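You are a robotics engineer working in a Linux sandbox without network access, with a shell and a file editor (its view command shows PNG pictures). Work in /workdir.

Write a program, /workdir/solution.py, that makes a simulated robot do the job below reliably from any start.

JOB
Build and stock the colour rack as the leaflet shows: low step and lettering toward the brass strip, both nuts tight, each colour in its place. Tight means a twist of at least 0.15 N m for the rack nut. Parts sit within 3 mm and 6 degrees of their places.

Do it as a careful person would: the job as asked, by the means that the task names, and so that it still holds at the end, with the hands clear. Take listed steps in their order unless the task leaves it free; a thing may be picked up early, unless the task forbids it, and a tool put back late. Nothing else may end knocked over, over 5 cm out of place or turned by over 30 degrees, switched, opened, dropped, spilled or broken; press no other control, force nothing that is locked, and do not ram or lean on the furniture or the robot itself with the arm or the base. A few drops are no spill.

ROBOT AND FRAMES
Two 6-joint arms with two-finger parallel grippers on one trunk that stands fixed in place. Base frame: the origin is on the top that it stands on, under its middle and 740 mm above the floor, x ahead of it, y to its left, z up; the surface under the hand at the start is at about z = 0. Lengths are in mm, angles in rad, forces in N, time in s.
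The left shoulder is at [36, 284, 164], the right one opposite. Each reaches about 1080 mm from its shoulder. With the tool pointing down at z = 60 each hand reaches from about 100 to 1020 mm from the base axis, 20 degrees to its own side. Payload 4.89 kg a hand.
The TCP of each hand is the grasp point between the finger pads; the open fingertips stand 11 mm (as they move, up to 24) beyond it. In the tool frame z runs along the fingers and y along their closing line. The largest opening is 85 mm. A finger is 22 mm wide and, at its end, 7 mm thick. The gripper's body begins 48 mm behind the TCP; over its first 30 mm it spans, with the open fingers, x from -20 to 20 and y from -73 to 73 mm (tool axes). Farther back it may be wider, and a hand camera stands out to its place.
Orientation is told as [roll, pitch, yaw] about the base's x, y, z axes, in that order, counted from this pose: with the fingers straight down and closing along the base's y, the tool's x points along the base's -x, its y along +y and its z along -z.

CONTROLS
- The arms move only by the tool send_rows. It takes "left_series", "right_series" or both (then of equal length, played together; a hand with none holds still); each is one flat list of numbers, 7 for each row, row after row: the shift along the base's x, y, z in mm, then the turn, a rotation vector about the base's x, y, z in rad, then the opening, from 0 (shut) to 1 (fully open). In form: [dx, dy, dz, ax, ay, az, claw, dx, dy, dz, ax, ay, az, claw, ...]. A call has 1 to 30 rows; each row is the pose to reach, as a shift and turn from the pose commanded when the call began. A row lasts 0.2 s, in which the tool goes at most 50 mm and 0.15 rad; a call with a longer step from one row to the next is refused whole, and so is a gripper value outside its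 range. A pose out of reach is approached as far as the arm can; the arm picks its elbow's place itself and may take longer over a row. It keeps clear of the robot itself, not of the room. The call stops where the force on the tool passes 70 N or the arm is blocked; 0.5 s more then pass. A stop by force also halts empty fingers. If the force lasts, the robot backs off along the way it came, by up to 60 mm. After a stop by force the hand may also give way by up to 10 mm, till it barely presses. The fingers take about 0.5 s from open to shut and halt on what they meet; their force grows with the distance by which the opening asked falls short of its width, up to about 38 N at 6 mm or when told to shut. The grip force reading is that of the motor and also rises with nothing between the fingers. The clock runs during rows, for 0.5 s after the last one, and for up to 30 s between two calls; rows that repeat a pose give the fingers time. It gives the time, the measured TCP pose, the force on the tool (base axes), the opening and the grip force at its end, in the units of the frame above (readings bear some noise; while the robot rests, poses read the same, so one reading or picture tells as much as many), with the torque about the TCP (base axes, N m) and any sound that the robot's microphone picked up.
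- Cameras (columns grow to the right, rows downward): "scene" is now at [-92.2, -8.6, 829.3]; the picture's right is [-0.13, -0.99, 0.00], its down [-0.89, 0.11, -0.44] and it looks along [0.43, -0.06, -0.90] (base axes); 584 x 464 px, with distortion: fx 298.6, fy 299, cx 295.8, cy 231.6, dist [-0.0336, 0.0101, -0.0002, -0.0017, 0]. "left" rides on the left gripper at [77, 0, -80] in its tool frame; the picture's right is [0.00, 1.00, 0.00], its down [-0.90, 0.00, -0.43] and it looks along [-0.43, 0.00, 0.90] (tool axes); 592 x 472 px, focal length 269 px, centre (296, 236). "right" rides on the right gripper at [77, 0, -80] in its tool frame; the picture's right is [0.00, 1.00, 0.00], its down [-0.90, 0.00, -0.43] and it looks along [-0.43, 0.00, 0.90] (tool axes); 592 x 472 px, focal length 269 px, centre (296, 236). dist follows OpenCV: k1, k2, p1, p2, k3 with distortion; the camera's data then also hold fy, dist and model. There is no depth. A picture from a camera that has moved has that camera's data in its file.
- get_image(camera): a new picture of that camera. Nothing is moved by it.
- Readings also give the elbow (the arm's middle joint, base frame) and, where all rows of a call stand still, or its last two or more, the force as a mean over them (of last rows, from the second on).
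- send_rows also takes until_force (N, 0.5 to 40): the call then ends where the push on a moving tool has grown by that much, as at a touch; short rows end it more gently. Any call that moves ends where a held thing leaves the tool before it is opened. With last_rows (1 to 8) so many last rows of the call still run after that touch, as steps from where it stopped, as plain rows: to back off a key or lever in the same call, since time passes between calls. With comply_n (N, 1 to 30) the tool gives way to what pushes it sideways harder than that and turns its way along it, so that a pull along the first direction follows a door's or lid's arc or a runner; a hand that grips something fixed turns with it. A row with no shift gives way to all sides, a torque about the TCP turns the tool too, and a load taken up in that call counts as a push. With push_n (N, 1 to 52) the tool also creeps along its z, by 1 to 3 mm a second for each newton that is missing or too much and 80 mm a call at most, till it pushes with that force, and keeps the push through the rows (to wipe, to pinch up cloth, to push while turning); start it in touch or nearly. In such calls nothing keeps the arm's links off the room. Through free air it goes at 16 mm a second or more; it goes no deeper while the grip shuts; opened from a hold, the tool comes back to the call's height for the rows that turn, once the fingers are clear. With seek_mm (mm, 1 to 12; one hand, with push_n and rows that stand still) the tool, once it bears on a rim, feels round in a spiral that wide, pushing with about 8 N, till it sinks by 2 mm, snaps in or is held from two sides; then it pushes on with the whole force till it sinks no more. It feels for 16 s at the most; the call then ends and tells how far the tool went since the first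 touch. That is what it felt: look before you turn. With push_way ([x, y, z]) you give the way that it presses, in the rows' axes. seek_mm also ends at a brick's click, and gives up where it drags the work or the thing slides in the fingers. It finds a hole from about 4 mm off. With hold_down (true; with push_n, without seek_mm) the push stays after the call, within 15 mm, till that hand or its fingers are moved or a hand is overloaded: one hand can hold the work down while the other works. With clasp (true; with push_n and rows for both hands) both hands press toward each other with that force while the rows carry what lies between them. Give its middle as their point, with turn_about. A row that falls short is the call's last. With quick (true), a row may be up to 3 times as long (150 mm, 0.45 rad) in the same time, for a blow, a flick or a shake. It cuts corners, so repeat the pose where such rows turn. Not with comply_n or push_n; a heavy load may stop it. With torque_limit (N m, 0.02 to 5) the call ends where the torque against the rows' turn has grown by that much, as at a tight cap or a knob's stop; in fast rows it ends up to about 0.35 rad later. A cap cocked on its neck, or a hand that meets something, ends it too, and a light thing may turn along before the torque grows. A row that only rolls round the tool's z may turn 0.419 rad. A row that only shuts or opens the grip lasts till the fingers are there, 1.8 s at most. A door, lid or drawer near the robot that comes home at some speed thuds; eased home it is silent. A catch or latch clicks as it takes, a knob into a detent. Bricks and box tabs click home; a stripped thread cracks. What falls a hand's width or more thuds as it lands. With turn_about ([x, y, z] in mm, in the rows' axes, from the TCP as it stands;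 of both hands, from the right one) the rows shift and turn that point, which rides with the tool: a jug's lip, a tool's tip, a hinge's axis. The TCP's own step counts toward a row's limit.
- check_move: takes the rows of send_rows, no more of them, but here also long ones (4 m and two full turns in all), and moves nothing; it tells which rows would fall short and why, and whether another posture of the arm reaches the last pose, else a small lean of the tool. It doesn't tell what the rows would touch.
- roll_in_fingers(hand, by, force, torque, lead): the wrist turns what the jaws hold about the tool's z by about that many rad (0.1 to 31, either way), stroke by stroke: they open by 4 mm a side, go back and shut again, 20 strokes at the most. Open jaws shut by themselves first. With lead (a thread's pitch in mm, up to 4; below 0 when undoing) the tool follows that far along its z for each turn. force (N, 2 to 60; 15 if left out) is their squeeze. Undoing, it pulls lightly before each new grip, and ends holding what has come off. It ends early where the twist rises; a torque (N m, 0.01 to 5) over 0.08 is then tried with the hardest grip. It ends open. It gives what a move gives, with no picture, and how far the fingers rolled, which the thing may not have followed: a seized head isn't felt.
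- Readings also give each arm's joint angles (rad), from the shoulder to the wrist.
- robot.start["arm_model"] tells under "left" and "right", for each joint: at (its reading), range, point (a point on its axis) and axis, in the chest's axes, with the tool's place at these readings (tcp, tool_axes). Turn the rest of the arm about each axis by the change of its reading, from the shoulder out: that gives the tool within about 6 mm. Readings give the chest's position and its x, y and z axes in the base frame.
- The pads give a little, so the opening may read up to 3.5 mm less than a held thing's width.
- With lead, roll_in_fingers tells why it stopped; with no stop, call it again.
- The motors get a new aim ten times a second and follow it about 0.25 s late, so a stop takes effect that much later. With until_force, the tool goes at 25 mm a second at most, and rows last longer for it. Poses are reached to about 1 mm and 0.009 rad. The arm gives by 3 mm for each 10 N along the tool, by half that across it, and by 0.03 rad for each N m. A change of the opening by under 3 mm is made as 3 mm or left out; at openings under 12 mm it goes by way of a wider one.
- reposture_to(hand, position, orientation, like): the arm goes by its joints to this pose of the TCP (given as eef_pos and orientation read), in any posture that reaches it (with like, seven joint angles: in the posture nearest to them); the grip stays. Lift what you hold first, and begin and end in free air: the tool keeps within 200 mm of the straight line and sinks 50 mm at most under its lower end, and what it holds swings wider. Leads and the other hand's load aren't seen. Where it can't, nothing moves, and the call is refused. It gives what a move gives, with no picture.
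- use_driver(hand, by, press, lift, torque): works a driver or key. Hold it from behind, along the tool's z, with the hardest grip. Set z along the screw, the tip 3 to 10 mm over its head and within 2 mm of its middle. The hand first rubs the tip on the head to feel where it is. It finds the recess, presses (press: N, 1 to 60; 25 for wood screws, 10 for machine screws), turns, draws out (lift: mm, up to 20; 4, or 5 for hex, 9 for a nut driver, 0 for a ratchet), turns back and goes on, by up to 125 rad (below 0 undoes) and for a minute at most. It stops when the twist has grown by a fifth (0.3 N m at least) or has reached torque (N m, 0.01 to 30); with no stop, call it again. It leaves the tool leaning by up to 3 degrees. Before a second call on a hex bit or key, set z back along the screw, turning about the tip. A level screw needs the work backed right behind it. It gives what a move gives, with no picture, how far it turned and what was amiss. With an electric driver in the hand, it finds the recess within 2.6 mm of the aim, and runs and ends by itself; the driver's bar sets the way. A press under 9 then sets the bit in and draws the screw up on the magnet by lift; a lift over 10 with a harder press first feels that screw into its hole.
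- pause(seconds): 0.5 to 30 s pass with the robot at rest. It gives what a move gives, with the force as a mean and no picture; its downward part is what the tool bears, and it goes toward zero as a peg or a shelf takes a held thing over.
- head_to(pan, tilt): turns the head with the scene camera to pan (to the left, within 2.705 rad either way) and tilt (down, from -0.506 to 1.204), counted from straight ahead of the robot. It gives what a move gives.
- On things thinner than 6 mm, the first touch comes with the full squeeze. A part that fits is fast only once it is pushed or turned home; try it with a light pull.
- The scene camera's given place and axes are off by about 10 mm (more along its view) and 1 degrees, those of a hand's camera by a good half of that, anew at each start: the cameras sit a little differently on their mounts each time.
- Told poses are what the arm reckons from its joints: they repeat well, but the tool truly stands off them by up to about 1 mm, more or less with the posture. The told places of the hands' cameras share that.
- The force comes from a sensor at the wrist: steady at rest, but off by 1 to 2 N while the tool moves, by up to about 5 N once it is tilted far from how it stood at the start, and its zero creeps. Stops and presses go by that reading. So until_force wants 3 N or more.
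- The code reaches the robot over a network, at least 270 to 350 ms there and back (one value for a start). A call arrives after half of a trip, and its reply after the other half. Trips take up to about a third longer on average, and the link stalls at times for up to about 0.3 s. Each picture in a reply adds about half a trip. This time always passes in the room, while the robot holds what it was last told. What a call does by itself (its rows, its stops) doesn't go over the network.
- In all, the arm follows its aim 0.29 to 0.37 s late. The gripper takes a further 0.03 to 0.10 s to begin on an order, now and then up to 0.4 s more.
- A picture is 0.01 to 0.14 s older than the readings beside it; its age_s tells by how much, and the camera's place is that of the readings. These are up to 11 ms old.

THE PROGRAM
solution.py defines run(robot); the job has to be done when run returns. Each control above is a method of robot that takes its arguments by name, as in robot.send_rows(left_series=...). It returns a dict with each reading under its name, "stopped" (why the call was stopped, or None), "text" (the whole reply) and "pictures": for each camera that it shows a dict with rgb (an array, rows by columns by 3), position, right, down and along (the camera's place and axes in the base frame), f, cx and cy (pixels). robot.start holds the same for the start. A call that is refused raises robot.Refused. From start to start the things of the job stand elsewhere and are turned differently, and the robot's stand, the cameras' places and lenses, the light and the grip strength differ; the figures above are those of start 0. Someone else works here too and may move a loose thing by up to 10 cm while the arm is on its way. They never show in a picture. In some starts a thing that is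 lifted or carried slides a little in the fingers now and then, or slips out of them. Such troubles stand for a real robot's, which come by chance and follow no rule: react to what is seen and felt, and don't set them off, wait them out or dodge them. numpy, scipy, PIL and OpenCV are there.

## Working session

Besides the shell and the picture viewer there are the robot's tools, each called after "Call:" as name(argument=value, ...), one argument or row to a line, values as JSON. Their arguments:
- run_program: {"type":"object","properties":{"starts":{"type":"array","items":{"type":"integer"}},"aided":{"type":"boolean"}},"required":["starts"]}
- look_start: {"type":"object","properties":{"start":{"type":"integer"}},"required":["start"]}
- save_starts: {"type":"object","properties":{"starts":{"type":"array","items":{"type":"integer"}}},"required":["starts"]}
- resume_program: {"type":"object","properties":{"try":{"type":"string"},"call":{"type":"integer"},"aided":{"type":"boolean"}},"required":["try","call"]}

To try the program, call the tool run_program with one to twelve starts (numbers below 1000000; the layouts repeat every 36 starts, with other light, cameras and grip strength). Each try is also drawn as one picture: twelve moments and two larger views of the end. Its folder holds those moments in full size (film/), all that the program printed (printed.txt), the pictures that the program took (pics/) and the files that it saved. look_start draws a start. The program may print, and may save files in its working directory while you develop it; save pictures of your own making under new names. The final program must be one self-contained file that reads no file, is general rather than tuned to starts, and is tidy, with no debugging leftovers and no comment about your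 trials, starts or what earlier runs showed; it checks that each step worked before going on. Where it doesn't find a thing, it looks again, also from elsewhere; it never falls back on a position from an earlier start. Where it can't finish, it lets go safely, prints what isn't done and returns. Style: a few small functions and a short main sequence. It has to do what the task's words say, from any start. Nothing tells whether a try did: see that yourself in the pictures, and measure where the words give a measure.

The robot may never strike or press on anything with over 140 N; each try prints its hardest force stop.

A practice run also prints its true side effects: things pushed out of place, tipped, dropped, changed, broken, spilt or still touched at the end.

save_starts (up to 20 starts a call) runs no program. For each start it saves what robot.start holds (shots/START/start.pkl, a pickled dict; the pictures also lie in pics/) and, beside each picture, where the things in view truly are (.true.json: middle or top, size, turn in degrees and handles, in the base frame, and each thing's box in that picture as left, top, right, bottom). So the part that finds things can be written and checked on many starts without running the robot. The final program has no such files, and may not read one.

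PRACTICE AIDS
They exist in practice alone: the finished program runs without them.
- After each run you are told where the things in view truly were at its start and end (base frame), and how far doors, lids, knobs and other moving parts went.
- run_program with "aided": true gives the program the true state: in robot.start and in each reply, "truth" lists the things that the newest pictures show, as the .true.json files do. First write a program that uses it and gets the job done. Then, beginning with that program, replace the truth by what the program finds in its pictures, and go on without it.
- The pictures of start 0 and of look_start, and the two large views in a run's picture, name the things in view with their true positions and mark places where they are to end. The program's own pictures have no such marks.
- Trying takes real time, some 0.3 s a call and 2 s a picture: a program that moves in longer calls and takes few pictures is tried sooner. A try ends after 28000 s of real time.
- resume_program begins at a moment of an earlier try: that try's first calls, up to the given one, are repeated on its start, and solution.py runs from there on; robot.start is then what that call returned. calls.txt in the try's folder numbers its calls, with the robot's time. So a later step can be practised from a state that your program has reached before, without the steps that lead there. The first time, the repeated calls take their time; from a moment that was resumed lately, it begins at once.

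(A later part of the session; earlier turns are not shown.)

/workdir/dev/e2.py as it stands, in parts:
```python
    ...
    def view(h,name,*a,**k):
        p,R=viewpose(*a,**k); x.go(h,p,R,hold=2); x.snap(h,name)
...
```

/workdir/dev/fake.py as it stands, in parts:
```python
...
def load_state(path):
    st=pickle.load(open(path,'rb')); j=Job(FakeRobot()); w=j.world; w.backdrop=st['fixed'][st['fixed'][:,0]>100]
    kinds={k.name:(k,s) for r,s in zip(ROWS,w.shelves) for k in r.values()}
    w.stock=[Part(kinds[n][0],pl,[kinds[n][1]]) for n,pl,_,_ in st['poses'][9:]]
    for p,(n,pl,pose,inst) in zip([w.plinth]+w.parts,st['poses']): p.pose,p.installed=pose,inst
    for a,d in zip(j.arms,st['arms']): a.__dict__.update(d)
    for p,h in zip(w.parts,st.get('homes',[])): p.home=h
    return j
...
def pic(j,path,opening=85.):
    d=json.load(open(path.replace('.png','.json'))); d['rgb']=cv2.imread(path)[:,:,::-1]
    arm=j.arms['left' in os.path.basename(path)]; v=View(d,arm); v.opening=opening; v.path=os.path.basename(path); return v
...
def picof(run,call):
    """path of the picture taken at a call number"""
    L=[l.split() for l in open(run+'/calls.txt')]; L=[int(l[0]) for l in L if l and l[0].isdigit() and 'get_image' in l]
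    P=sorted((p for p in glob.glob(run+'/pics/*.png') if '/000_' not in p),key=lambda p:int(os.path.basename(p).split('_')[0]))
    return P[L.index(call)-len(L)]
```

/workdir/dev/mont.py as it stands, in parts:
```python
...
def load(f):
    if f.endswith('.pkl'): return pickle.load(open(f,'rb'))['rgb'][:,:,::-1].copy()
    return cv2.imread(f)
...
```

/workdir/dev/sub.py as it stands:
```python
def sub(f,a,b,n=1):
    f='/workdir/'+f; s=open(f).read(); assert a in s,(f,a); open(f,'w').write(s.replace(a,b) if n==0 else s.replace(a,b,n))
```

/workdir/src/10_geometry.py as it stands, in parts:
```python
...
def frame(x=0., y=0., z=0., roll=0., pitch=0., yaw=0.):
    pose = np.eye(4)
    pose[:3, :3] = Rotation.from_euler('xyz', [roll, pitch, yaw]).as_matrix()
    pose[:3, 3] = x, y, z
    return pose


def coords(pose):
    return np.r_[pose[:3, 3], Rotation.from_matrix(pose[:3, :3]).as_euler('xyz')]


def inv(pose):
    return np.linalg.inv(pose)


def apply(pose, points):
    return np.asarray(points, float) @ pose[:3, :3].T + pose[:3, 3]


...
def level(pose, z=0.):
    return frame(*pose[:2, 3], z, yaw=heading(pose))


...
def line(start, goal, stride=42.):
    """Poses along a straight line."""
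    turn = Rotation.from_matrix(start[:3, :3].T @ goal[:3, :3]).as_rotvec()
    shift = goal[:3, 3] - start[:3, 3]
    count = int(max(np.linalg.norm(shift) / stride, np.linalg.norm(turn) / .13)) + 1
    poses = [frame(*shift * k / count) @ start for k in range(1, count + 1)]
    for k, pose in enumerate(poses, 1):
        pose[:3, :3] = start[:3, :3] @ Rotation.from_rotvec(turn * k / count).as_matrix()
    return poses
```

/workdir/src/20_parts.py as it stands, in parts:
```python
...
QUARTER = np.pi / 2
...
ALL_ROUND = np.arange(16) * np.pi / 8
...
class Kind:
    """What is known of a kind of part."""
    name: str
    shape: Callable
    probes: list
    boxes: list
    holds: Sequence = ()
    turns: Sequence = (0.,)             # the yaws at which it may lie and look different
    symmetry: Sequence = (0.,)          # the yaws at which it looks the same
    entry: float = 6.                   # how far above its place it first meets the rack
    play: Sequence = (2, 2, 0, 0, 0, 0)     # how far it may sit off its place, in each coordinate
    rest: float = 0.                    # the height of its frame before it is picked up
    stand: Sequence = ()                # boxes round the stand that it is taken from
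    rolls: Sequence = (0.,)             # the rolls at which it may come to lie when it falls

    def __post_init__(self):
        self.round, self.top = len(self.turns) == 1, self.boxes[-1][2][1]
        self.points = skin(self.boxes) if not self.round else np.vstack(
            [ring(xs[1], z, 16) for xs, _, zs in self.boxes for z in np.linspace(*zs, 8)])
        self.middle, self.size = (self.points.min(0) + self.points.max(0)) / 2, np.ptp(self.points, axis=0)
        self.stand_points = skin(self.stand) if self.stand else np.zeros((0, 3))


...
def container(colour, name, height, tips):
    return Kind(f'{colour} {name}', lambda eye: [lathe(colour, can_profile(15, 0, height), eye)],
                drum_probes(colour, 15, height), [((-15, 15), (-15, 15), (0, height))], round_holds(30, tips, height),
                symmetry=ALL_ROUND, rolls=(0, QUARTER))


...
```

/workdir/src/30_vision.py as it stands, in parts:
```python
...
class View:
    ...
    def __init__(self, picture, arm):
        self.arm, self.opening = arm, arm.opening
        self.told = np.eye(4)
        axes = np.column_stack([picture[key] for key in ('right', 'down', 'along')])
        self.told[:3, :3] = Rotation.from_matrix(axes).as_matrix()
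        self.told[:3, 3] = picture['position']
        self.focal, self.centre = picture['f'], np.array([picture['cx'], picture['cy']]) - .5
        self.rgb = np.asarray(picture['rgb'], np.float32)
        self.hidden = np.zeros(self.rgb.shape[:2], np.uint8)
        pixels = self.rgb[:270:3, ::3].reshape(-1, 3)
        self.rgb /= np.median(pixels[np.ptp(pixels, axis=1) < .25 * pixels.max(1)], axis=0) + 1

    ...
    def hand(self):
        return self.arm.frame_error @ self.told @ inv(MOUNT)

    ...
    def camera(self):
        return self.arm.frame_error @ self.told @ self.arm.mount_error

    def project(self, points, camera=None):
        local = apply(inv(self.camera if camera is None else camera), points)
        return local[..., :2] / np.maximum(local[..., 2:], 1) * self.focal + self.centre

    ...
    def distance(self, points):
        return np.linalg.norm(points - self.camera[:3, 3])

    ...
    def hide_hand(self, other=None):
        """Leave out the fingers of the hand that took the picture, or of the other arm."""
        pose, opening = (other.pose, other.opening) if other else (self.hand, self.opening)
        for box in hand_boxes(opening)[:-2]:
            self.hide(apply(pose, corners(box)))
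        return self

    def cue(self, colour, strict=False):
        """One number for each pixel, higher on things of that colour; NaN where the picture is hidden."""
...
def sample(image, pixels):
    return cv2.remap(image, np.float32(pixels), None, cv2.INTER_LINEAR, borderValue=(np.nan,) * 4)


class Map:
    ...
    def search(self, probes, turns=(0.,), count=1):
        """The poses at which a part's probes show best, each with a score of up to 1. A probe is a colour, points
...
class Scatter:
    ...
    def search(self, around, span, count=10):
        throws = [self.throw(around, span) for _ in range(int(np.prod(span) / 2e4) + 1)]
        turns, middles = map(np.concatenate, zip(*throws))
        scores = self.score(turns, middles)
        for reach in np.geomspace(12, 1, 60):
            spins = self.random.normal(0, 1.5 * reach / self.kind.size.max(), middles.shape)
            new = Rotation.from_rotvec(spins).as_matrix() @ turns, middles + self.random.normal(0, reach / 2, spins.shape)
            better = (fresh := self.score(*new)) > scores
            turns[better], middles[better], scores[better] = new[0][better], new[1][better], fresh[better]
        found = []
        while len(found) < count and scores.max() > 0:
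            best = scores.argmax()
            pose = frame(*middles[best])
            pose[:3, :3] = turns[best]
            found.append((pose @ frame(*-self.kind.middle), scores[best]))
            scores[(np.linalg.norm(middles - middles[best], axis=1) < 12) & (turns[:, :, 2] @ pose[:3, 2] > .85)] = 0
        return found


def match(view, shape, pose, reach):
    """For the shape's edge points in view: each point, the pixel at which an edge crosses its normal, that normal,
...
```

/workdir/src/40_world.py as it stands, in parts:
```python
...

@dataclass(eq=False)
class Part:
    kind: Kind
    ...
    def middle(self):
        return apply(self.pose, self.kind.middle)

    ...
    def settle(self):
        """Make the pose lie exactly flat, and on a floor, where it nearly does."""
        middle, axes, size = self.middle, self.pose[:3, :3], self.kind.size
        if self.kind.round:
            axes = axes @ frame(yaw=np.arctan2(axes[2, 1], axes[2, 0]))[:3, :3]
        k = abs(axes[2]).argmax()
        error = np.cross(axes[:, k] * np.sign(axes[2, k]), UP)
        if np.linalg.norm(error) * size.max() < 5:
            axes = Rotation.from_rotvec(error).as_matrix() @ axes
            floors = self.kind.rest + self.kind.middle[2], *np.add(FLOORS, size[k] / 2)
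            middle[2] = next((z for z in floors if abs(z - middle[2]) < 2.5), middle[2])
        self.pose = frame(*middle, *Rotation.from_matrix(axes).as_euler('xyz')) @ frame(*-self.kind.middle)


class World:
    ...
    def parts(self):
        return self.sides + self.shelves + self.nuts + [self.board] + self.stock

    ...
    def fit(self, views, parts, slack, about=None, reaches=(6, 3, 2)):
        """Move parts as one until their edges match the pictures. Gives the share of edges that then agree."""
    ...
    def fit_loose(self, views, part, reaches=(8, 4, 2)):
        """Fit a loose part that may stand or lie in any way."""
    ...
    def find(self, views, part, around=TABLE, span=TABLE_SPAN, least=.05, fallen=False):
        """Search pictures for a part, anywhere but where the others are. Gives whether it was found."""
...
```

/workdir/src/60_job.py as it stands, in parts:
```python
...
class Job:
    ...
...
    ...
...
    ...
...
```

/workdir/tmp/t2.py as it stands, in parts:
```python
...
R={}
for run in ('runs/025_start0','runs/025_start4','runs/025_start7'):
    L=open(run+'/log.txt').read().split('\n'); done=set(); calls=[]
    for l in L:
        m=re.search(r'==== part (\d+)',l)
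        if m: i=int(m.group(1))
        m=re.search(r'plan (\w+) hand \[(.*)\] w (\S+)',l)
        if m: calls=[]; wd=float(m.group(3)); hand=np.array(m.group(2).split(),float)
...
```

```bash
''','''        self.grip = self.source = None  # that part's pose in the hand's frame, and where it was taken from
        self.trail = []                 # the poses of its last way through free air
        self.wrist_boxes = [((-45, 45), sorted((-40 * self.side, 170 * self.side)), (-42, 200))]
''')
sub(f,'''    def strain(self, pose):''','''    def wrist(self, pose):
        """A level frame at the forearm's end while the hand is at a pose."""
        facing = frame(yaw=self.facing(*self.polar(pose)[:2]))
        return frame(*apply(pose, WRIST_HEIGHT * UP) + 100 * unit(np.cross(pose[:3, 2], facing[:3, 1]))) @ facing

    def strain(self, pose):''')
sub(f,'''        return max(0, (330 - distance) / 125, (distance - 720) / 180, abs(yaw - self.facing(bearing, distance)) - 2)''',
'''        return max(0, (330 - distance) / 125, (distance - 720) / 180, abs(yaw - self.facing(bearing, distance)) - 2,
                   (170 - self.wrist(pose)[2, 3]) / 75)''')
EOF
python3 /tmp/edit2.py
cat > src/60_job.py <<'EOF'
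# ---------------------------------------------------------------- the job

SURVEY = [((170, -320), -2.2, .45), ((150, 100), -1.57, .15), ((500, 330), 0, .3), ((320, 540), 0, 0)]
CALIBRATION = [(0, 1.3, .25, 320), (50, 0, .1, 260), (0, 0, .65, 260), (-50, 0, .1, 260), (0, -1.3, .25, 320)]
SPREAD, RELEASE = 11., 7.   # how much wider than a part the fingers open to take it and to let it go
TWIST, THREAD = .22, .8     # the nuts' torque in N m, and their pitch
SPIRAL = [.175 * turn * np.array([np.cos(turn), np.sin(turn)]) for turn in np.sqrt(np.linspace(30, 290, 20))]


def overlap(part, hand, opening):
    """How far a hand must draw back for its fingertips to clear a part."""
    return max(0, part.points[:, 2].max() - lowest(hand_boxes(opening), hand)) / np.sqrt(1 - hand[2, 1] ** 2)


class Job:
    def __init__(self, robot):
        self.robot, self.world = robot, World()
        self.arms = [Arm(robot, name) for name in ('right', 'left')]

    # -- getting about

    def other(self, arm):
        return self.arms[arm is self.arms[0]]

    def room(self, arm, poses, opening, part=None, grip=None):
        """The least room round a hand and its wrist at these poses, and round the part if it is carried."""
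        things, other, hand = self.world.obstacles(but=part), self.other(arm), hand_boxes(opening)
        feet = np.vstack([FOOT + (*arm.base, 0), FOOT + (*other.base, 0)])
        points = np.vstack([things, MAST])
        rooms = []
        for pose in poses:
            rooms += [clearance(hand, pose, points), clearance(hand, pose, feet) - 12,
                      clearance(arm.wrist_boxes, arm.wrist(pose), things)]
            if grip is not None:
                near = np.vstack([points, feet, arm.shoulder(pose), other.shoulder(other.aim)])
                rooms += [clearance(part.kind.boxes, pose @ grip, near), lowest(part.kind.boxes, pose @ grip)]
        return min(rooms)

    def route(self, arm, goal, floor=0.):
        """The lowest way to a pose that keeps clear of everything, or None."""
        start, tries = arm.aim, 0
        for height in np.arange(max(start[2, 3], goal[2, 3], floor), 460, 30):
            a, b = (raised(pose, height - pose[2, 3]) for pose in (start, goal))
            for way in arm.detours(a, b):
                needed = min(18, self.room(arm, [a, b], arm.opening, arm.load, arm.grip) - 1)
                if needed > 3 and self.room(arm, way, arm.opening, arm.load, arm.grip) >= needed:
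                    legs = line(start, a), way, line(b, goal)
                    if arm.can(*legs):
                        return sum(legs, [])
                    tries += 1
            if tries > 5:
                break

    @staticmethod
    def take(arm, way):
        arm.trail = []
        start = arm.aim
        arm.follow(way)
        arm.trail = [start] + way

    def travel(self, arm, goal):
        """Go to a pose; where no way leads on from here, first back up the way that the hand came."""
        while not (way := self.route(arm, goal)):
            back, arm.trail = arm.trail[:-6:-1], arm.trail[:-5]
            back = back and line(arm.aim, back[0]) + back[1:]
            if not back or self.room(arm, back, arm.opening, arm.load, arm.grip) < 3:
                raise Trouble(f'the {arm.name} hand has no free way')
            arm.follow(back)
        self.take(arm, way)

    def park(self, *arms):
        for arm in arms:
            if not arm.parked:
                self.travel(arm, arm.parking)

    def look_from(self, arm, poses, floor=0.):
        """Views from those of the poses that the arm can get to."""
        for pose in poses:
            way = self.room(arm, [pose], arm.opening, arm.load, arm.grip) > 15 and self.route(arm, pose, floor)
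            if way:
                self.take(arm, way)
                yield arm.look()

    def look_round(self, spot, distances, slant, count):
        """So many views of a spot from different sides, by the hand that gets there best."""
        views = []
        for arm in sorted(self.arms, key=lambda arm: abs(np.linalg.norm(spot[:2] - arm.base) - 480)):
            self.park(self.other(arm))
            arm.claw, ahead = 1., np.arctan2(*(spot[:2] - arm.base)[::-1])
            for turn in 0, 1.4, -1.4, 2.5, -2.5:
                poses = [sight(spot, ahead + turn, slant, distance) for distance in distances]
                view = next(self.look_from(arm, [pose for pose in poses if arm.strain(pose) < 1]), None)
                views += [view.hide_hand()] if view else []
                if len(views) == count:
                    return views
        return views

    # -- finding things

    def overlook(self, arm, shift=0.):
        """Views of the arm's half of the table."""
        self.park(self.other(arm))
        arm.claw = 1.
        poses = [sight((x + shift, y * arm.side, 0), yaw * arm.side + shift / 100, slant, 430)
                 for (x, y), yaw, slant in SURVEY]
        return [view.hide_hand() for view in self.look_from(arm, poses, 300)]

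    def find_plinth(self, arm):
        for view in self.look_from(arm, [sight((400, y, 0), 0, .2, 430) for y in (-80, -330, 170)], 300):
            pose = spot_plinth(view, frame(400, view.camera[1, 3]), (280, 400), .5)
            if agreement([view], plinth_edges, pose) > .6:
                return level(pose)
        raise Trouble('the plinth was not found')

    def calibrate(self, arm):
        """Fit the arm's camera, and the arm itself, to the plinth. Gives the views taken."""
        plinth = self.world.plinth
        for _ in range(2):
            seen = self.find_plinth(arm)
            poses = [sight(apply(seen, (0, y * arm.side, 18)), heading(seen) + yaw * arm.side, slant, distance)
                     for y, yaw, slant, distance in CALIBRATION]
            views = list(self.look_from(arm, poses[:1], 300)) + list(self.look_from(arm, poses[1:]))
            seen = calibrate(arm, views, seen)
            if len(views) > 2 and agreement(views, plinth_edges, seen) > .6:
                if plinth.pose is not None and gap(plinth.pose, seen) < 6:
                    arm.shift_frame(level(plinth.pose) @ inv(level(seen)))
                plinth.pose = arm.frame_error @ seen
                return [view.hide_hand() for view in views]
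        raise Trouble(f'the {arm.name} camera could not be calibrated')

    def read_leaflet(self, arm):
        rack, views = self.world.plinth.pose, []
        poses = [sight(apply(rack, (150, y, 40)), heading(rack), .75, 280) for y in (-10, 60, -90, 140)]
        for view in self.look_from(arm, poses):
            views.append(view.hide_hand())
            if len(views) > 1 and self.world.read_leaflet(views):
                return views
        raise Trouble('the leaflet could not be read')

    def survey(self):
        views = []
        for arm in self.arms:
            self.park(self.other(arm))
            views += self.calibrate(arm)
            if not self.world.stock:
                views += self.read_leaflet(arm)
            views += self.overlook(arm)
        for part in sorted(self.world.parts, key=lambda part: part.kind is NUT):
            self.world.find(views, part)

    def search(self, part):
        """Look for a part round its last place, then all over the table, then so from other viewpoints."""
        world, views = self.world, []
        if part.pose is not None:
            spot = frame(*part.middle[:2], 20)
            views = self.look_round(spot[:3, 3], (340, 400), .4, 3)
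            if views and world.find(views, part, spot, (190, 190), .12, fallen=True):
                return True
        for shift in 0, 60, -60:
            for arm in self.arms:
                views += self.overlook(arm, shift)
            if world.find(views, part) or world.find(views, part, fallen=True):
                return True
            views = []

    def look_for(self, part):
        """Find a part again, and see from close by how it stands or lies."""
        if not self.search(part):
            part.pose = None
            raise Trouble('it was not found')
        if not part.standing:
            nearest = 130 + part.kind.size.max() / 2
            views = self.look_round(part.middle, (nearest, nearest + 50, nearest + 110), .3, 3)
            if len(views) > 1:
                self.world.fit_loose(views, part, (6, 3, 2))
        self.park(*self.arms)

    # -- taking a part

    def stances(self, arm, part, poses, hold, spread, squareness=.15):
        """Those of a part's poses, turned about its axis, at which it can be so held, each after its cost and the
        cheapest first."""
        found = []
        for pose in (pose @ frame(yaw=turn) for pose, turn in product(poses, part.kind.symmetry)):
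            hand = pose @ hold.pose
            if tilt(hand) > .97 or abs(hand[2, 1]) > .5 or arm.strain(hand) > 1:
                continue
            room = self.room(arm, [withdrawn(hand, 1.2), withdrawn(hand, 25)], hold.width + spread, part)
            if room > 1.5 and lowest(hand_boxes(hold.width), hand) > .4:
                twist = abs(wrap(heading(hand) - heading(self.world.plinth.pose)))
                again = sum(np.allclose(hand[:3, :3], old[:3, :3], atol=.3) and gap(hand, old) < 9 for old in part.tried)
                found.append((arm.strain(hand) + 3 * tilt(hand) + 3 / room + squareness * twist + 2 * again, pose))
        return sorted(found, key=lambda stance: stance[0])

    def options(self, part, goals):
        """The ways to bring a part to one of some poses: cost, arm, which of the like parts, hold, and its poses as
        it is taken and as it is placed. Of like parts, a fallen one comes first, then those that crowd the rack."""
        world = self.world
        alike = [loose for loose in world.known if loose.kind is part.kind and not loose.installed]
        for arm, hold, loose in product(self.arms, part.kind.holds, alike if part.standing else [part]):
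            takings = self.stances(arm, loose, [loose.pose], hold, SPREAD)[:5]
            placings = takings and self.stances(arm, loose, goals, hold, RELEASE, 1 if part.kind.round else .15)[:2]
            extra = hold.cost + .4 * arm.parked + (part.kind is SHELF) * gap(loose.pose, world.plinth.pose) / 25
            for (taking, start), (placing, goal) in product(takings, placings):
                yield extra + taking + placing, arm, loose, hold, start, goal

    def approach(self, arm, part, grasp, end):
        """A way to above a grasp from which the hand gets down to it, with some to spare, and on to an end."""
        over = withdrawn(grasp, overlap(part, grasp, 10) + 80)
        near = [frame(*shift) @ grasp for shift in ring(4, -3, 4)] + [over]
        self.park(self.other(arm))
        way = self.route(arm, over)
        if way and any(arm.can(way, near, carry, [end]) for carry in arm.detours(over, raised(end, 120))):
            return way

    def plan(self, part):
        """Bring a hand over the part in the best way that is in reach. Gives the arm and where the part can go."""
        for goals in self.world.destinations(part):
            for _, arm, loose, hold, start, goal in sorted(self.options(part, goals), key=lambda way: way[0])[:60]:
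                if way := self.approach(arm, loose, start @ hold.pose, goal @ hold.pose):
                    part.swap(loose)
                    part.pose = start
                    part.tried.append(start @ hold.pose)
                    arm.hold, arm.claw = hold, (hold.width + SPREAD) / 85
                    self.take(arm, way)
                    return arm, goal
        raise Trouble('it is out of reach')

    def home_in(self, arm, part, reaches, slack):
        """Correct a loose part's pose from close by."""
        expected, middle = part.pose, part.middle
        agree = self.world.fit_level([arm.look().hide_hand()], part, reaches)
        if agree < .4 / len(part.tried) ** .5 or np.linalg.norm(part.middle - middle) > slack:
            part.pose = expected
            raise Trouble('it is not where it was seen')
        part.note(part.pose)

    def pick(self, arm, part):
        """Come down on a part and grip it."""
        hold = arm.hold
        clear = overlap(part, part.pose @ hold.pose, hold.width)
        self.home_in(arm, part, (9, 4, 2), 8)
        arm.go(withdrawn(part.pose @ hold.pose, clear + 10))
        self.home_in(arm, part, (4, 2), 4)
        arm.go(withdrawn(part.pose @ hold.pose, clear + 4))
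        arm.go(part.pose @ hold.pose, 5., until_force=6)
        if hold.width > 10:
            self.home_in(arm, part, (6, 3, 2), 2.5)
        arm.set_opening(hold.width - 9)
        if not arm.gripping:
            raise Trouble(f'the fingers closed to {arm.opening:.0f} mm')
        arm.load, arm.grip, arm.source = part, inv(hold.pose), part.pose

    def lift(self, arm, part):
        """Raise a gripped part, edging away from anything that it would brush on its way up."""
        def room(shift):
            column = [frame(*shift * min(z / 24, 1)) @ raised(arm.aim, z) for z in (8, 16, 24, 50, 90, 130, 170)]
            return min(self.room(arm, column, arm.opening, part, arm.grip), 8) - shift.any()

        arm.go(withdrawn(arm.aim, 26 if part.kind.stand else 8), 8.)
        for shift in sorted(np.vstack([np.zeros(3), ring(20, 0, 8)]), key=room, reverse=True):
            way = line(arm.aim, frame(*shift) @ raised(arm.aim, 24), 10.)
            if not shift.any() or arm.can(way):
                return arm.follow(way)

    # -- putting it in

    def witness(self, arm):
        """A view of a held plate's face by the other hand, brought into line with the rack."""
        other, plate = self.other(arm), arm.aim @ arm.grip
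        middle = apply(plate, (0, 0, 45))
        ahead = np.arctan2(*(middle[:2] - other.base)[::-1])
        yaws = [heading(arm.aim) + side + turn for side in (-QUARTER, QUARTER) for turn in (0, -.4, .4)]
        yaws.sort(key=lambda yaw: abs(wrap(yaw - ahead)) + 2 * abs(np.cos(yaw - heading(plate))))
        poses = [sight(middle, yaw, slant, distance) for slant, distance in ((.9, 290), (.7, 330)) for yaw in yaws]
        other.claw = 1.
        for view in self.look_from(other, [pose for pose in poses if other.strain(pose) < 1]):
            self.park(other)
            view.hide_hand().hide_hand(arm)
            rack = level(self.world.plinth.pose)
            seen = refine([view], self.world.shape(self.world.rack, rack), rack, (1, 1, .3, 0, 0, .002), (4, 2))
            view.told = inv(other.frame_error) @ rack @ inv(seen) @ other.frame_error @ view.told
            return [view]
        return []

    def view_rack(self, arm):
        """Look at the whole rack from its front and note how it stands. Gives the view."""
        self.park(self.other(arm))
        rack = self.world.plinth.pose
        poses = [sight(apply(rack, (10, 0, 60)), heading(rack), slant, distance)
                 for slant, distance in ((.45, 290), (.3, 320), (.15, 350))]
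        for view in self.look_from(arm, poses):
            if arm.load:
                arm.load.pose = view.hand @ arm.grip
            if self.world.fit_rack([view.hide_hand()]) > .5:
                return [view]
        raise Trouble('the rack is not where it was seen')

    def measure(self, arm, part):
        """See where the rack stands and how the part sits in the fingers. The other hand looks too at a plate."""
        world, kind = self.world, part.kind
        view = arm.look().hide_hand()
        part.pose = view.hand @ arm.grip
        if kind is not SHELF and world.fit_rack([view]) < .3:
            raise Trouble('the rack is not where it was seen')
        if part in world.stock:
            world.fit([view], part.supports, (.5, .5, 0, 0, 0, 0), reaches=(2, 2))
        views = (self.witness(arm) if kind.stand else []) + [view] * (arm.hold.width > 10)
        if views and world.fit_held(views, part, view.hand) < .3:
            raise Trouble('it is not seen in the fingers')
        arm.grip = inv(view.hand) @ part.pose

    @staticmethod
    def align(arm, target, height):
        """Hold the part square over a pose. Gives the hand's pose that has the part there."""
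        goal = target @ inv(arm.grip)
        for _ in range(4):
            error = abs(coords(inv(goal) @ arm.pose)[3:]).max()
            if error < (.02 if arm.load.kind.round else .0035):
                break
            if error < .015:
                arm.go(raised(goal, height) @ frame(yaw=.025))
            arm.go(raised(goal, height))
        hand = arm.pose
        return frame(*target[:3, 3] - (hand @ arm.grip)[:3, 3] + hand[:3, 3] - arm.aim[:3, 3]) @ arm.aim

    @staticmethod
    def lower(arm, goal, seated=3.):
        """Let the part down to its goal; where it catches, rub it round in a spiral under a light push until it
        sinks. Gives whether it got there."""
        near = raised(goal, arm.load.kind.entry + 3.5)
        arm.go(near)
        push = 4 + max(0., arm.reply[arm.name + '_wrist_force'][2])
        arm.send(line(near, raised(goal, -2.5), 1.6), until_force=4)
        for shifts in np.split(np.array(SPIRAL + SPIRAL[::-1]), 8):
            if arm.pose[2, 3] - goal[2, 3] < seated or not arm.gripping:
                break
            height = arm.aim[2, 3] - goal[2, 3]
            arm.send([frame(*shift, height) @ goal for shift in shifts], push_n=push, push_way=[0, 0, -1])
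        if not arm.gripping:
            raise Trouble('it left the fingers')
        return arm.pose[2, 3] - goal[2, 3] < seated

    def insert(self, arm, part, goal):
        """Bring a held part to its place and set it in."""
        kind, turn = part.kind, inv(self.world.target(part)) @ goal
        height = kind.entry + (14 if kind.round else 20)
        aside = frame(y=-22 * np.sign(part.place[1, 3]) * (kind is SIDE))
        for _ in range(3):
            if kind is SHELF:
                self.view_rack(arm)
            self.travel(arm, raised(self.world.target(part) @ aside @ turn @ inv(arm.grip), height))
            self.measure(arm, part)
            goal = self.align(arm, self.world.target(part) @ turn, height)
            if self.lower(arm, goal, 7 if kind is NUT else 3):
                return arm.press(2)
            arm.go(raised(arm.aim, height + goal[2, 3] - arm.aim[2, 3]), 10.)
        raise Trouble('it does not go in')

    def tighten(self, arm, part):
        """Run a nut down its stud until it takes the torque."""
        seat = (self.world.target(part) @ inv(arm.grip))[2, 3]
        part.pose, arm.load, arm.grip = self.world.target(part), None, None
        for _ in range(7):
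            arm.reply = self.robot.roll_in_fingers(hand=arm.name, by=25, force=20, torque=TWIST, lead=THREAD)
            arm.aim = arm.pose
            if 'torque asked for' in (arm.reply['stopped'] or ''):
                return
            if arm.pose[2, 3] < seat - 1:
                arm.go(raised(arm.aim, seat + 1 - arm.pose[2, 3]))
        raise Trouble('it does not get tight')

    @staticmethod
    def release(arm, part):
        """Open the fingers and draw them back."""
        if arm.load:
            part.pose = arm.pose @ arm.grip
        width, arm.load, arm.grip, arm.hold = arm.hold.width, None, None, None
        arm.set_opening(max(width + RELEASE, 14))
        arm.go(withdrawn(arm.aim, overlap(part, arm.aim, width) + 20), 15.)

    def put(self, arm, part, pose):
        """Set a held part down outside the rack."""
        height = part.kind.entry + 20
        self.travel(arm, raised(pose @ inv(arm.grip), height))
        self.lower(arm, self.align(arm, pose, height), 3 if part.kind.stand else 10)
        self.release(arm, part)

    def inspect(self, arm, part):
        """Check by sight that a part sits in its place, and note how the rack stands now."""
        world, kind = self.world, part.kind
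        part.pose = world.target(part)
        if kind.round:
            views = [arm.look().hide_hand()]
            world.fit_rack(views)
        else:
            arm.claw = 1.
            views = self.view_rack(arm)
        part.pose = world.target(part)
        if world.fit(views, [part], kind.play, reaches=(4, 2)) < .35 or not world.sits(part):
            raise Trouble('it does not sit in its place')
        part.installed = True
        for built in () if kind.round else world.rack[1:]:
            if not built.kind.round:
                built.pose = world.plinth.pose @ level(inv(world.plinth.pose) @ built.pose, built.place[2, 3])
                world.fit(views, [built], (1, 1, 0, 0, 0, .01), reaches=(2, 2))

    # -- the whole

    def let_go(self, part):
        """Put back what a hand still holds or, failing that, set it down where it is; then draw the hand clear."""
        for arm in (arm for arm in self.arms if arm.hold):
            arm.press(0)
            if arm.load and arm.gripping:
                with suppress(Trouble):
                    return self.put(arm, part, arm.source)
            if arm.load and arm.gripping:
                drop = lowest(part.kind.boxes, arm.pose @ arm.grip) + 3
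                arm.send(line(arm.aim, raised(arm.aim, -drop), 4.), until_force=4)
            with suppress(Trouble):
                arm.hold and self.release(arm, part)

    def attempt(self, part):
        """Take a part and bring it to its place or, where no one grip does that, to where the next grip can."""
        on_stud = part.kind is NUT and self.world.sits(part, 7)
        arm, goal = self.plan(part)
        self.pick(arm, part)
        if not on_stud:
            self.lift(arm, part)
            if gap(goal, self.world.target(part)) > 1:
                return self.put(arm, part, goal)
            self.insert(arm, part, goal)
        if part.kind is NUT:
            self.tighten(arm, part)
        self.release(arm, part)
        self.inspect(arm, part)

    def install(self, part):
        """Put a part in its place; when a step fails, find the part again and start anew. Gives whether it is in."""
        for count in range(8):
            try:
                if count or part.pose is None:
                    self.look_for(part)
                    part.installed = part.kind is not NUT and self.world.sits(part)
                if not part.installed:
                    self.attempt(part)
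            except Trouble as trouble:
                print(f'The {part.kind.name}: {trouble}.')
                self.let_go(part)
            if part.installed or part.pose is None:
                return part.installed
        return False


def run(robot):
    job = Job(robot)
    try:
        job.survey()
        for part in job.world.parts:
            if not job.install(part) and part not in job.world.stock:
                break
        job.park(*job.arms)
    except Trouble as trouble:
        print(f'Stopped: {trouble}.')
    missing = [part.kind.name for part in job.world.parts if not part.installed]
    print('Not in the rack: ' + ', '.join(missing) if missing else 'The rack is built and stocked.')
EOF
python3 - <<'EOF'
import sys; sys.path.insert(0,'/workdir/dev')
from sub import sub
f='dev/trace.py'
sub(f,"if caller == 'fit_loose' and sys._getframe(3).f_code.co_name == 'find': return","""up = [sys._getframe(k).f_code.co_name for k in (3, 4, 5)]
    if 'find' in up or caller == 'fit_held' and reaches == (8, 4, 2): return""")
sub(f,"d = coords(inv(before) @ parts[0].pose)","A = before if about is None or caller == 'fit_rack' else about; d = coords(inv(A) @ parts[0].pose @ inv(before) @ A)")
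sub(f,"lambda w, m, r, views, part, *a: (not r or a) and _log('find', part.kind.name, r, part.pose is not None and coords(part.pose)))","lambda w, m, r, views, part, *a, **k: (not r or a or k) and _log('find', part.kind.name, r, part.pose is not None and (part.middle, 'tilt %.2f' % tilt(part.pose))))\n_wrap(World, 'fit_held', lambda w, views, part, hand: part.pose, lambda w, m, r, views, part, hand: (r < .6 or np.abs(part.pose - m).max() > 2.5) and _log(' HELD %.2f' % r, coords(inv(hand) @ part.pose @ inv(m) @ hand)))")
sub(f,"'fixed': w.fixed","'fixed': w.backdrop")
sub(f,"w.fixed = st['fixed']","w.backdrop = st['fixed'][st['fixed'][:, 0] > 100]")
sub('dev/fake.py',"w.fixed=st['fixed']","w.backdrop=st['fixed'][st['fixed'][:,0]>100]")
sub(f,"""'x %.0f' % r[0].hold.pose[0, 3], 'turn %.2f' % r[1]))""","""'goal', coords(r[1] @ r[0].hold.pose)))""")
sub(f,"""def _low(arm, goal):
    r = _lower(arm, goal); _log(' lower: short %.1f' % r, 'F', arm.reply[arm.name + '_wrist_force']); return r""","""def _low(arm, goal, *a):
    _S['goal'] = goal; n = _S['n']; r = _lower(arm, goal, *a); _log(' lower:', r, 'calls', _S['n'] - n, arm.pose[:3, 3] - goal[:3, 3], 'F', arm.reply[arm.name + '_wrist_force']); return r""")
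sub(f,"""    if not r and np.linalg.norm(e) > 2 and not k:""","""    if 'push_n' in k or k.get('until_force') == 4 and 'goal' in _S and arm.pose[2, 3] - _S['goal'][2, 3] > 3 + 4 * (arm.hold.width == 22.6): _log('   RUB' if 'push_n' in k else '   CATCH', arm.pose[:3, 3] - _S['goal'][:3, 3], 'F', arm.reply[arm.name + '_wrist_force'], 'M', arm.reply[arm.name + '_moment'])
    if not r and np.linalg.norm(e) > 3 and not k:""")
sub(f,"('insert', 'look_for', 'measure', 'travel', 'lift', 'let_go')","('insert', 'look_for', 'measure', 'travel', 'lift', 'let_go', 'put', 'tighten', 'release')")
sub(f,"if part.installed: return\n","if part.installed: return True\n")
sub(f,"def _wrap(cls, name, before=None, after=None):\n    f = getattr(cls, name)","def _wrap(cls, name, before=None, after=None):\n    f = getattr(cls, name)\n    if isinstance(cls.__dict__[name], staticmethod): f = (lambda h: lambda self, *a, **k: h(*a, **k))(f)")
EOF
dev/build.sh && cat > tmp/t3.py <<'EOF'
exec(open('dev/fake.py').read())
import warnings
for run,state in (('027_start4',8),('028_start4',0),('029_start4',2),('030_start4',5)):
    run='runs/'+run
    for f in sorted(glob.glob(run+'/drop*.pkl')):
        d=pickle.load(open(f,'rb')); j=load_state('runs/025_start4/state%02d.pkl'%state); w=j.world
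        if not d['truth']: print(f,'no truth'); continue
        for p,pose in zip([w.plinth]+w.parts,d['poses']): p.pose=pose
        for p in w.parts[state:d['i']]:
            if not (p.pose is None or p.standing): p.pose=frame(*d['poses'][w.parts.index(p)+1][:3,3]) if p.kind.round else None
        p=w.parts[d['i']]; p.pose=d['drop']; V=[pic(j,picof(run,c)).hide_hand() for c in d['calls']]
        t=time.time(); ok=w.find(V,p,frame(*p.middle[:2],20),(190,190),.12,True); t=time.time()-t
        T=d['truth']; print(run[5:8],p.kind.name.ljust(14),ok,'%.1fs'%t,'err',(p.middle-T['centre']).round(1),'tilt %.0f/%.0f'%(np.degrees(tilt(p.pose)),T['tilt']),'z %.1f'%p.middle[2],end=' ')
        C=[pic(j,picof(run,c)).hide_hand() for c in d['close']]
        if ok and len(C)>1: a=w.fit_loose(C,p,(6,3,2)); print('| %.2f'%a,(p.middle-T['centre']).round(1),'%.0f'%np.degrees(tilt(p.pose)),end='')
        print()
        if ok and C: cv2.imwrite('tmp/d%s_%02d.png'%(run[5:8],d['i']),cv2.resize(draw(C[0],[(w.shape([p],p.pose),p.pose)],3,crop=25),(260,260)))
ims=[cv2.imread(f) for f in sorted(glob.glob('tmp/d0*.png'))]
while len(ims)%5: ims.append(ims[0]*0)
cv2.imwrite('tmp/m.png',np.vstack([np.hstack(ims[i:i+5]) for i in range(0,len(ims),5)]))
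EOF
python3 tmp/t3.py
```

```text
027 red bottle     True 1.8s err [ 0.   0.5 -0.8] tilt 95/93 z 13.2 | 0.90 [-0. -0.  1.] 90
runs/027_start4/drop09.pkl no truth
runs/027_start4/drop10.pkl no truth
runs/027_start4/drop11.pkl no truth
027 black jar      True 2.0s err [0.1 0.4 0. ] tilt 90/90 z 15.0 | 0.88 [-0.2  0.6  0. ] 90
027 beige jar      True 1.7s err [-0.8  0.1  0.3] tilt 103/76 z 62.3 | 0.91 [-1.1 -0.3  0.3] 101
027 yellow jar     True 1.7s err [-0.  -0.5  0. ] tilt 90/90 z 64.0 | 0.95 [-0.7 -0.3  0. ] 90
028 side           True 3.2s err [0.4 0.5 0. ] tilt 90/90 z 21.0 | 0.84 [0.7 0.5 0. ] 90
028 side           True 3.4s err [0.6 0.4 0. ] tilt 87/90 z 21.0 | 0.98 [0.1 0.4 0. ] 90
029 shelf          True 2.7s err [ -4.3 190.2  -6. ] tilt 14/180 z -0.0 | 0.30 [ -4.  190.2  -3.8] 13
runs/030_start4/drop05.pkl no truth
runs/030_start4/drop06.pkl no truth
030 back board     True 3.5s err [-32.5  43.3  -3.3] tilt 4/24 z 55.7 | 0.66 [-27.3  52.2  -5.6] 1/workdir/src/40_world.py:204: UserWarning: Gimbal lock detected. Setting third angle to zero since it is not possible to uniquely determine all angles.
  found.append((score * self.fit_loose(near[:4], part), part.pose))
```

View /workdir/tmp/m.png

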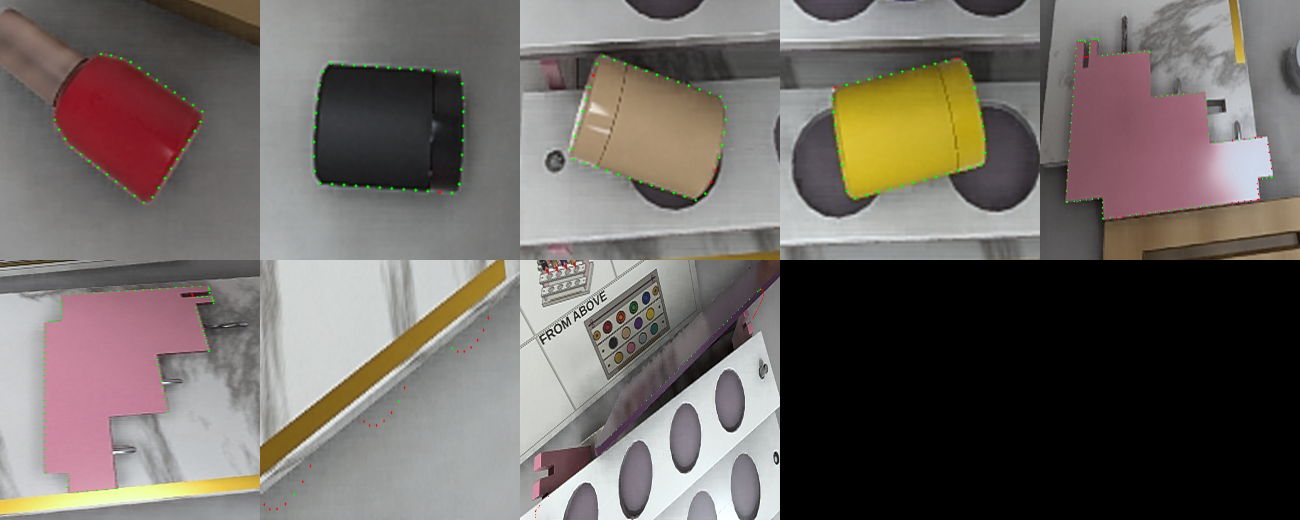

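```bash
cd /workdir
ls runs/027_start4/*.pkl | grep drop; grep -h "DROP\|skip" runs/027_start4/log.txt runs/030_start4/log.txt | sed 's/  */ /g' | cut -c1-160
```

```text
runs/027_start4/drop08.pkl
runs/027_start4/drop09.pkl
runs/027_start4/drop10.pkl
runs/027_start4/drop11.pkl
runs/027_start4/drop12.pkl
runs/027_start4/drop13.pkl
runs/027_start4/drop15.pkl
[352 961s] DROP red bottle from [238.23 -10.6 149.6 ] cut 12 28 -> ([260.0, 56.0, 14.0], 93, 158.0)
[376 1001s] DROP orange bottle from [ 450.13 -122. 149.6 ] cut 17 19 -> None
[400 1039s] DROP green bottle from [ 454.57 -194.16 119.6 ] cut 16 16 -> None
[424 1077s] DROP blue bottle from [437.74 129.06 239.6 ] cut 5 20 -> None
[454 1123s] DROP black jar from [ 205.97 -131.88 91.6 ] cut 4 11 -> ([184.0, -178.0, 15.0], 90, -165.0)
[484 1170s] DROP beige jar from [ 411.25 -141.73 91.6 ] cut 13 14 -> ([374.0, -81.0, 62.0], 76, 157.0)
[499 1196s] skip the right hand did not arrive: out of reach
[529 1244s] DROP yellow jar from [ 369.4 -158.62 121.6 ] cut 15 20 -> ([368.0, -161.0, 64.0], 90, 7.0)
[529 1244s] skip it is out of reach
[529 1244s] skip it is out of reach
[529 1244s] skip it is out of reach
[533 1256s] skip it is not where it was seen
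[265 495s] DROP nut from [464.11 -56.18 133.52] cut 10 11 -> None
[289 532s] DROP nut from [452.18 -99.79 133.52] cut 15 24 -> None
[318 577s] DROP back board from [ 516.81 -240.48 119.47] cut 8 11 -> ([512.0, -238.0, 59.0], 24, -88.0)
```

```bash
cd /workdir && python3 - <<'EOF'
import sys; sys.path.insert(0,'/workdir/dev')
from sub import sub
f='src/40_world.py'
sub(f,"""        self.pose = frame(*middle, *Rotation.from_matrix(axes).as_euler('xyz')) @ frame(*-self.kind.middle)
""","""        self.pose = posed(axes, middle) @ frame(*-self.kind.middle)
""")
sub('src/10_geometry.py','def coords(pose):','''def posed(axes, position):
    return np.block([[axes, np.reshape(position, (3, 1))], [0, 0, 0, 1]])


def coords(pose):''')
sub('src/30_vision.py','''            pose = frame(*middles[best])
            pose[:3, :3] = turns[best]
''','''            pose = posed(turns[best], middles[best])
''')
sub('src/30_vision.py','''        self.told = np.eye(4)
        axes = np.column_stack([picture[key] for key in ('right', 'down', 'along')])
        self.told[:3, :3] = Rotation.from_matrix(axes).as_matrix()
        self.told[:3, 3] = picture['position']
''','''        axes = np.column_stack([picture[key] for key in ('right', 'down', 'along')])
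        self.told = posed(Rotation.from_matrix(axes).as_matrix(), picture['position'])
''')
sub('src/10_geometry.py','''    poses = [frame(*shift * k / count) @ start for k in range(1, count + 1)]
    for k, pose in enumerate(poses, 1):
        pose[:3, :3] = start[:3, :3] @ Rotation.from_rotvec(turn * k / count).as_matrix()
    return poses
''','''    return [posed(start[:3, :3] @ Rotation.from_rotvec(turn * share).as_matrix(), start[:3, 3] + shift * share)
            for share in np.arange(1, count + 1) / count]
''')
sub(f,'''@dataclass(eq=False)
class Part:''','''def seam(view, pose, top):
    """How clearly a view shows a dark line round a container where its lid would end."""
    x, y, _ = apply(inv(pose), view.camera[:3, 3])
    angles, heights = np.meshgrid(np.arctan2(y, x) + np.linspace(-.7, .7, 21), top - np.arange(4.5, 12.5, .25))
    spots = apply(pose, np.stack([15 * np.cos(angles), 15 * np.sin(angles), heights], -1))
    shade = np.log(sample(view.cue('light'), view.project(spots)) + .05)
    dips = np.minimum(shade[:-10], shade[10:]) - shade[5:-5]
    return np.median(np.nan_to_num(dips), 1).max() * (np.hypot(x, y) > 30)


def lid_up(views, part):
    """A container's pose with its z toward the lid. One that stands is taken to be upright unless it clearly is
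    not."""
    turned = part.pose @ frame(z=part.kind.top, pitch=np.pi)
    here, there = (sum(seam(view, pose, part.kind.top) for view in views) for pose in (part.pose, turned))
    return turned if there - here > .03 * part.pose[2, 2] else part.pose


@dataclass(eq=False)
class Part:''')
EOF
cat > tmp/t4.py <<'EOF'
exec(open('dev/fake.py').read())
import re
def both(V,p): 
    t=p.pose@frame(z=p.kind.top,pitch=np.pi); return np.array([[seam(v,q,p.kind.top) for v in V] for q in (p.pose,t)]).round(3).tolist()
for run in ('runs/025_start0','runs/025_start4'):
    L=open(run+'/log.txt').read().split('\n'); done=set(); calls=[]
    for l in L:
        m=re.search(r'==== part (\d+)',l)
        if m: i=int(m.group(1))
        m=re.search(r'plan (\w+) hand \[(.*)\] w (\S+)',l)
        if m: calls=[]; wd=float(m.group(3)); hand=np.array(m.group(2).split(),float)
        m=re.match(r'\[(\d+) .*fit fit_loose (\w+ (jar|pot)) (\w+)',l)
        if m: calls.append(int(m.group(1)))
        if 'picked' in l and len(calls)==3 and i not in done:
            done.add(i); j=load_state(run+'/state%02d.pkl'%i); w=j.world; p=w.parts[i]
            V=[pic(j,picof(run,c),wd+11).hide_hand() for c in calls]
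            hold=min([h for h in p.kind.holds if h.pose[2,2]>.5 and h.cost<1],key=lambda h:abs(coords(h.pose)[4]-hand[4]))
            p.pose=level(V[2].hand@inv(hold.pose)); w.fit(V,[p],(5,5,0,0,0,0),reaches=(6,3,2))
            print(p.kind.name.ljust(12),[int(v.distance(p.middle)) for v in V],both(V,p))
run='runs/027_start4'
for i in (12,13,15):
    d=pickle.load(open(run+'/drop%02d.pkl'%i,'rb')); j=load_state('runs/025_start4/state08.pkl'); w=j.world; p=w.parts[i]; p.pose=d['drop']
    V=[pic(j,picof(run,c)).hide_hand() for c in d['calls']]; w.find(V,p,frame(*p.middle[:2],20),(190,190),.12,True)
    C=[pic(j,picof(run,c)).hide_hand() for c in d['close']]; w.fit_loose(C,p,(6,3,2)); print(p.kind.name,both(C,p),both(V,p))
EOF
python3 tmp/t4.py
```

```text
black jar    [210, 150, 126] [[-0.014999999664723873, 0.16200000047683716, 0.3179999887943268], [-0.006000000052154064, -0.017999999225139618, -0.012000000104308128]]
beige jar    [213, 155, 131] [[-0.010999999940395355, 0.06300000101327896, 0.15800000727176666], [-0.013000000268220901, -0.019999999552965164, -0.007000000216066837]]
purple jar   [201, 147, 126] [[0.07000000029802322, 0.2240000069141388, 0.42500001192092896], [-0.010999999940395355, -0.013000000268220901, -0.012000000104308128]]
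yellow jar   [213, 156, 131] [[-0.007000000216066837, 0.06599999964237213, 0.15399999916553497], [-0.008999999612569809, -0.02199999988079071, -0.017999999225139618]]
gold pot     [215, 152, 130] [[-0.0, -0.0020000000949949026, 0.04699999839067459], [-0.004999999888241291, -0.017000000923871994, -0.019999999552965164]]
pink pot     [211, 147, 125] [[-0.004999999888241291, 0.014000000432133675, 0.13300000131130219], [-0.004000000189989805, -0.013000000268220901, -0.009999999776482582]]
silver pot   [216, 152, 130] [[-0.010999999940395355, 0.013000000268220901, 0.04500000178813934], [-0.003000000026077032, -0.013000000268220901, -0.012000000104308128]]
teal pot     [207, 149, 130] [[-0.003000000026077032, 0.061000000685453415, 0.10400000214576721], [-0.012000000104308128, -0.00800000037997961, -0.004999999888241291]]
black jar    [218, 155, 128] [[-0.004000000189989805, 0.09700000286102295, 0.1940000057220459], [-0.013000000268220901, -0.006000000052154064, -0.004000000189989805]]
beige jar    [218, 155, 127] [[-0.009999999776482582, 0.0860000029206276, 0.19599999487400055], [-0.004000000189989805, -0.006000000052154064, -0.013000000268220901]]
purple jar   [217, 155, 127] [[-0.0, 0.06700000166893005, 0.15800000727176666], [-0.00800000037997961, -0.008999999612569809, -0.010999999940395355]]
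yellow jar   [217, 155, 127] [[-0.013000000268220901, 0.06400000303983688, 0.1850000023841858], [-0.004000000189989805, -0.006000000052154064, -0.010999999940395355]]
gold pot     [209, 148, 126] [[-0.007000000216066837, 0.13300000131130219, 0.15600000321865082], [-0.0020000000949949026, -0.014999999664723873, -0.00800000037997961]]
pink pot     [211, 147, 125] [[-0.009999999776482582, 0.029999999329447746, 0.08900000154972076], [-0.004000000189989805, -0.013000000268220901, -0.014000000432133675]]
silver pot   [211, 147, 125] [[-0.012000000104308128, 0.054999999701976776, 0.12399999797344208], [-0.004000000189989805, -0.012000000104308128, -0.009999999776482582]]
teal pot     [210, 147, 125] [[-0.010999999940395355, 0.007000000216066837, 0.07800000160932541], [-0.006000000052154064, -0.013000000268220901, -0.014000000432133675]]
black jar [[0.0010000000474974513, -0.0020000000949949026], [0.21699999272823334, 0.09399999678134918]] [[-0.0010000000474974513, 0.0, 0.00800000037997961], [0.00800000037997961, 0.07199999690055847, 0.03700000047683716]]
beige jar [[0.0010000000474974513, 0.0010000000474974513], [0.15600000321865082, 0.20999999344348907]] [[0.0010000000474974513, -0.0, 0.0010000000474974513], [0.06800000369548798, 0.05000000074505806, 0.17100000381469727]]
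yellow jar [[-0.004000000189989805, -0.0020000000949949026], [0.1509999930858612, 0.18400000035762787]] [[0.0, -0.0010000000474974513, -0.006000000052154064], [0.13300000131130219, 0.1379999965429306, 0.09799999743700027]]
```

```bash
cd /workdir && python3 - <<'EOF'
import sys; sys.path.insert(0,'/workdir/dev')
from sub import sub
sub('src/20_parts.py','''    rolls: Sequence = (0.,)             # the rolls at which it may come to lie when it falls
''','''    rolls: Sequence = (0.,)             # the rolls at which it may come to lie when it falls
    lidded: bool = False                # whether only the seam of a lid tells its top from its bottom
''')
sub('src/20_parts.py','''                symmetry=ALL_ROUND, rolls=(0, QUARTER))''','''                symmetry=ALL_ROUND, rolls=(0, QUARTER), lidded=True)''')
sub('src/60_job.py','''        if not part.standing:
            nearest = 130 + part.kind.size.max() / 2
            views = self.look_round(part.middle, (nearest, nearest + 50, nearest + 110), .3, 3)
            if len(views) > 1:
                self.world.fit_loose(views, part, (6, 3, 2))
''','''        if part.kind.lidded or not part.standing:
            nearest, slant = 130 + part.kind.size.max() / 2, .3 + .4 * abs(part.pose[2, 2])
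            views = self.look_round(part.middle, (nearest, nearest + 50, nearest + 110), slant, 3)
            if len(views) > 1:
                self.world.fit_loose(views, part, (6, 3, 2))
            if part.kind.lidded:
                part.pose = lid_up(views, part)
''')
EOF
dev/build.sh
```

```text
(no output)
```

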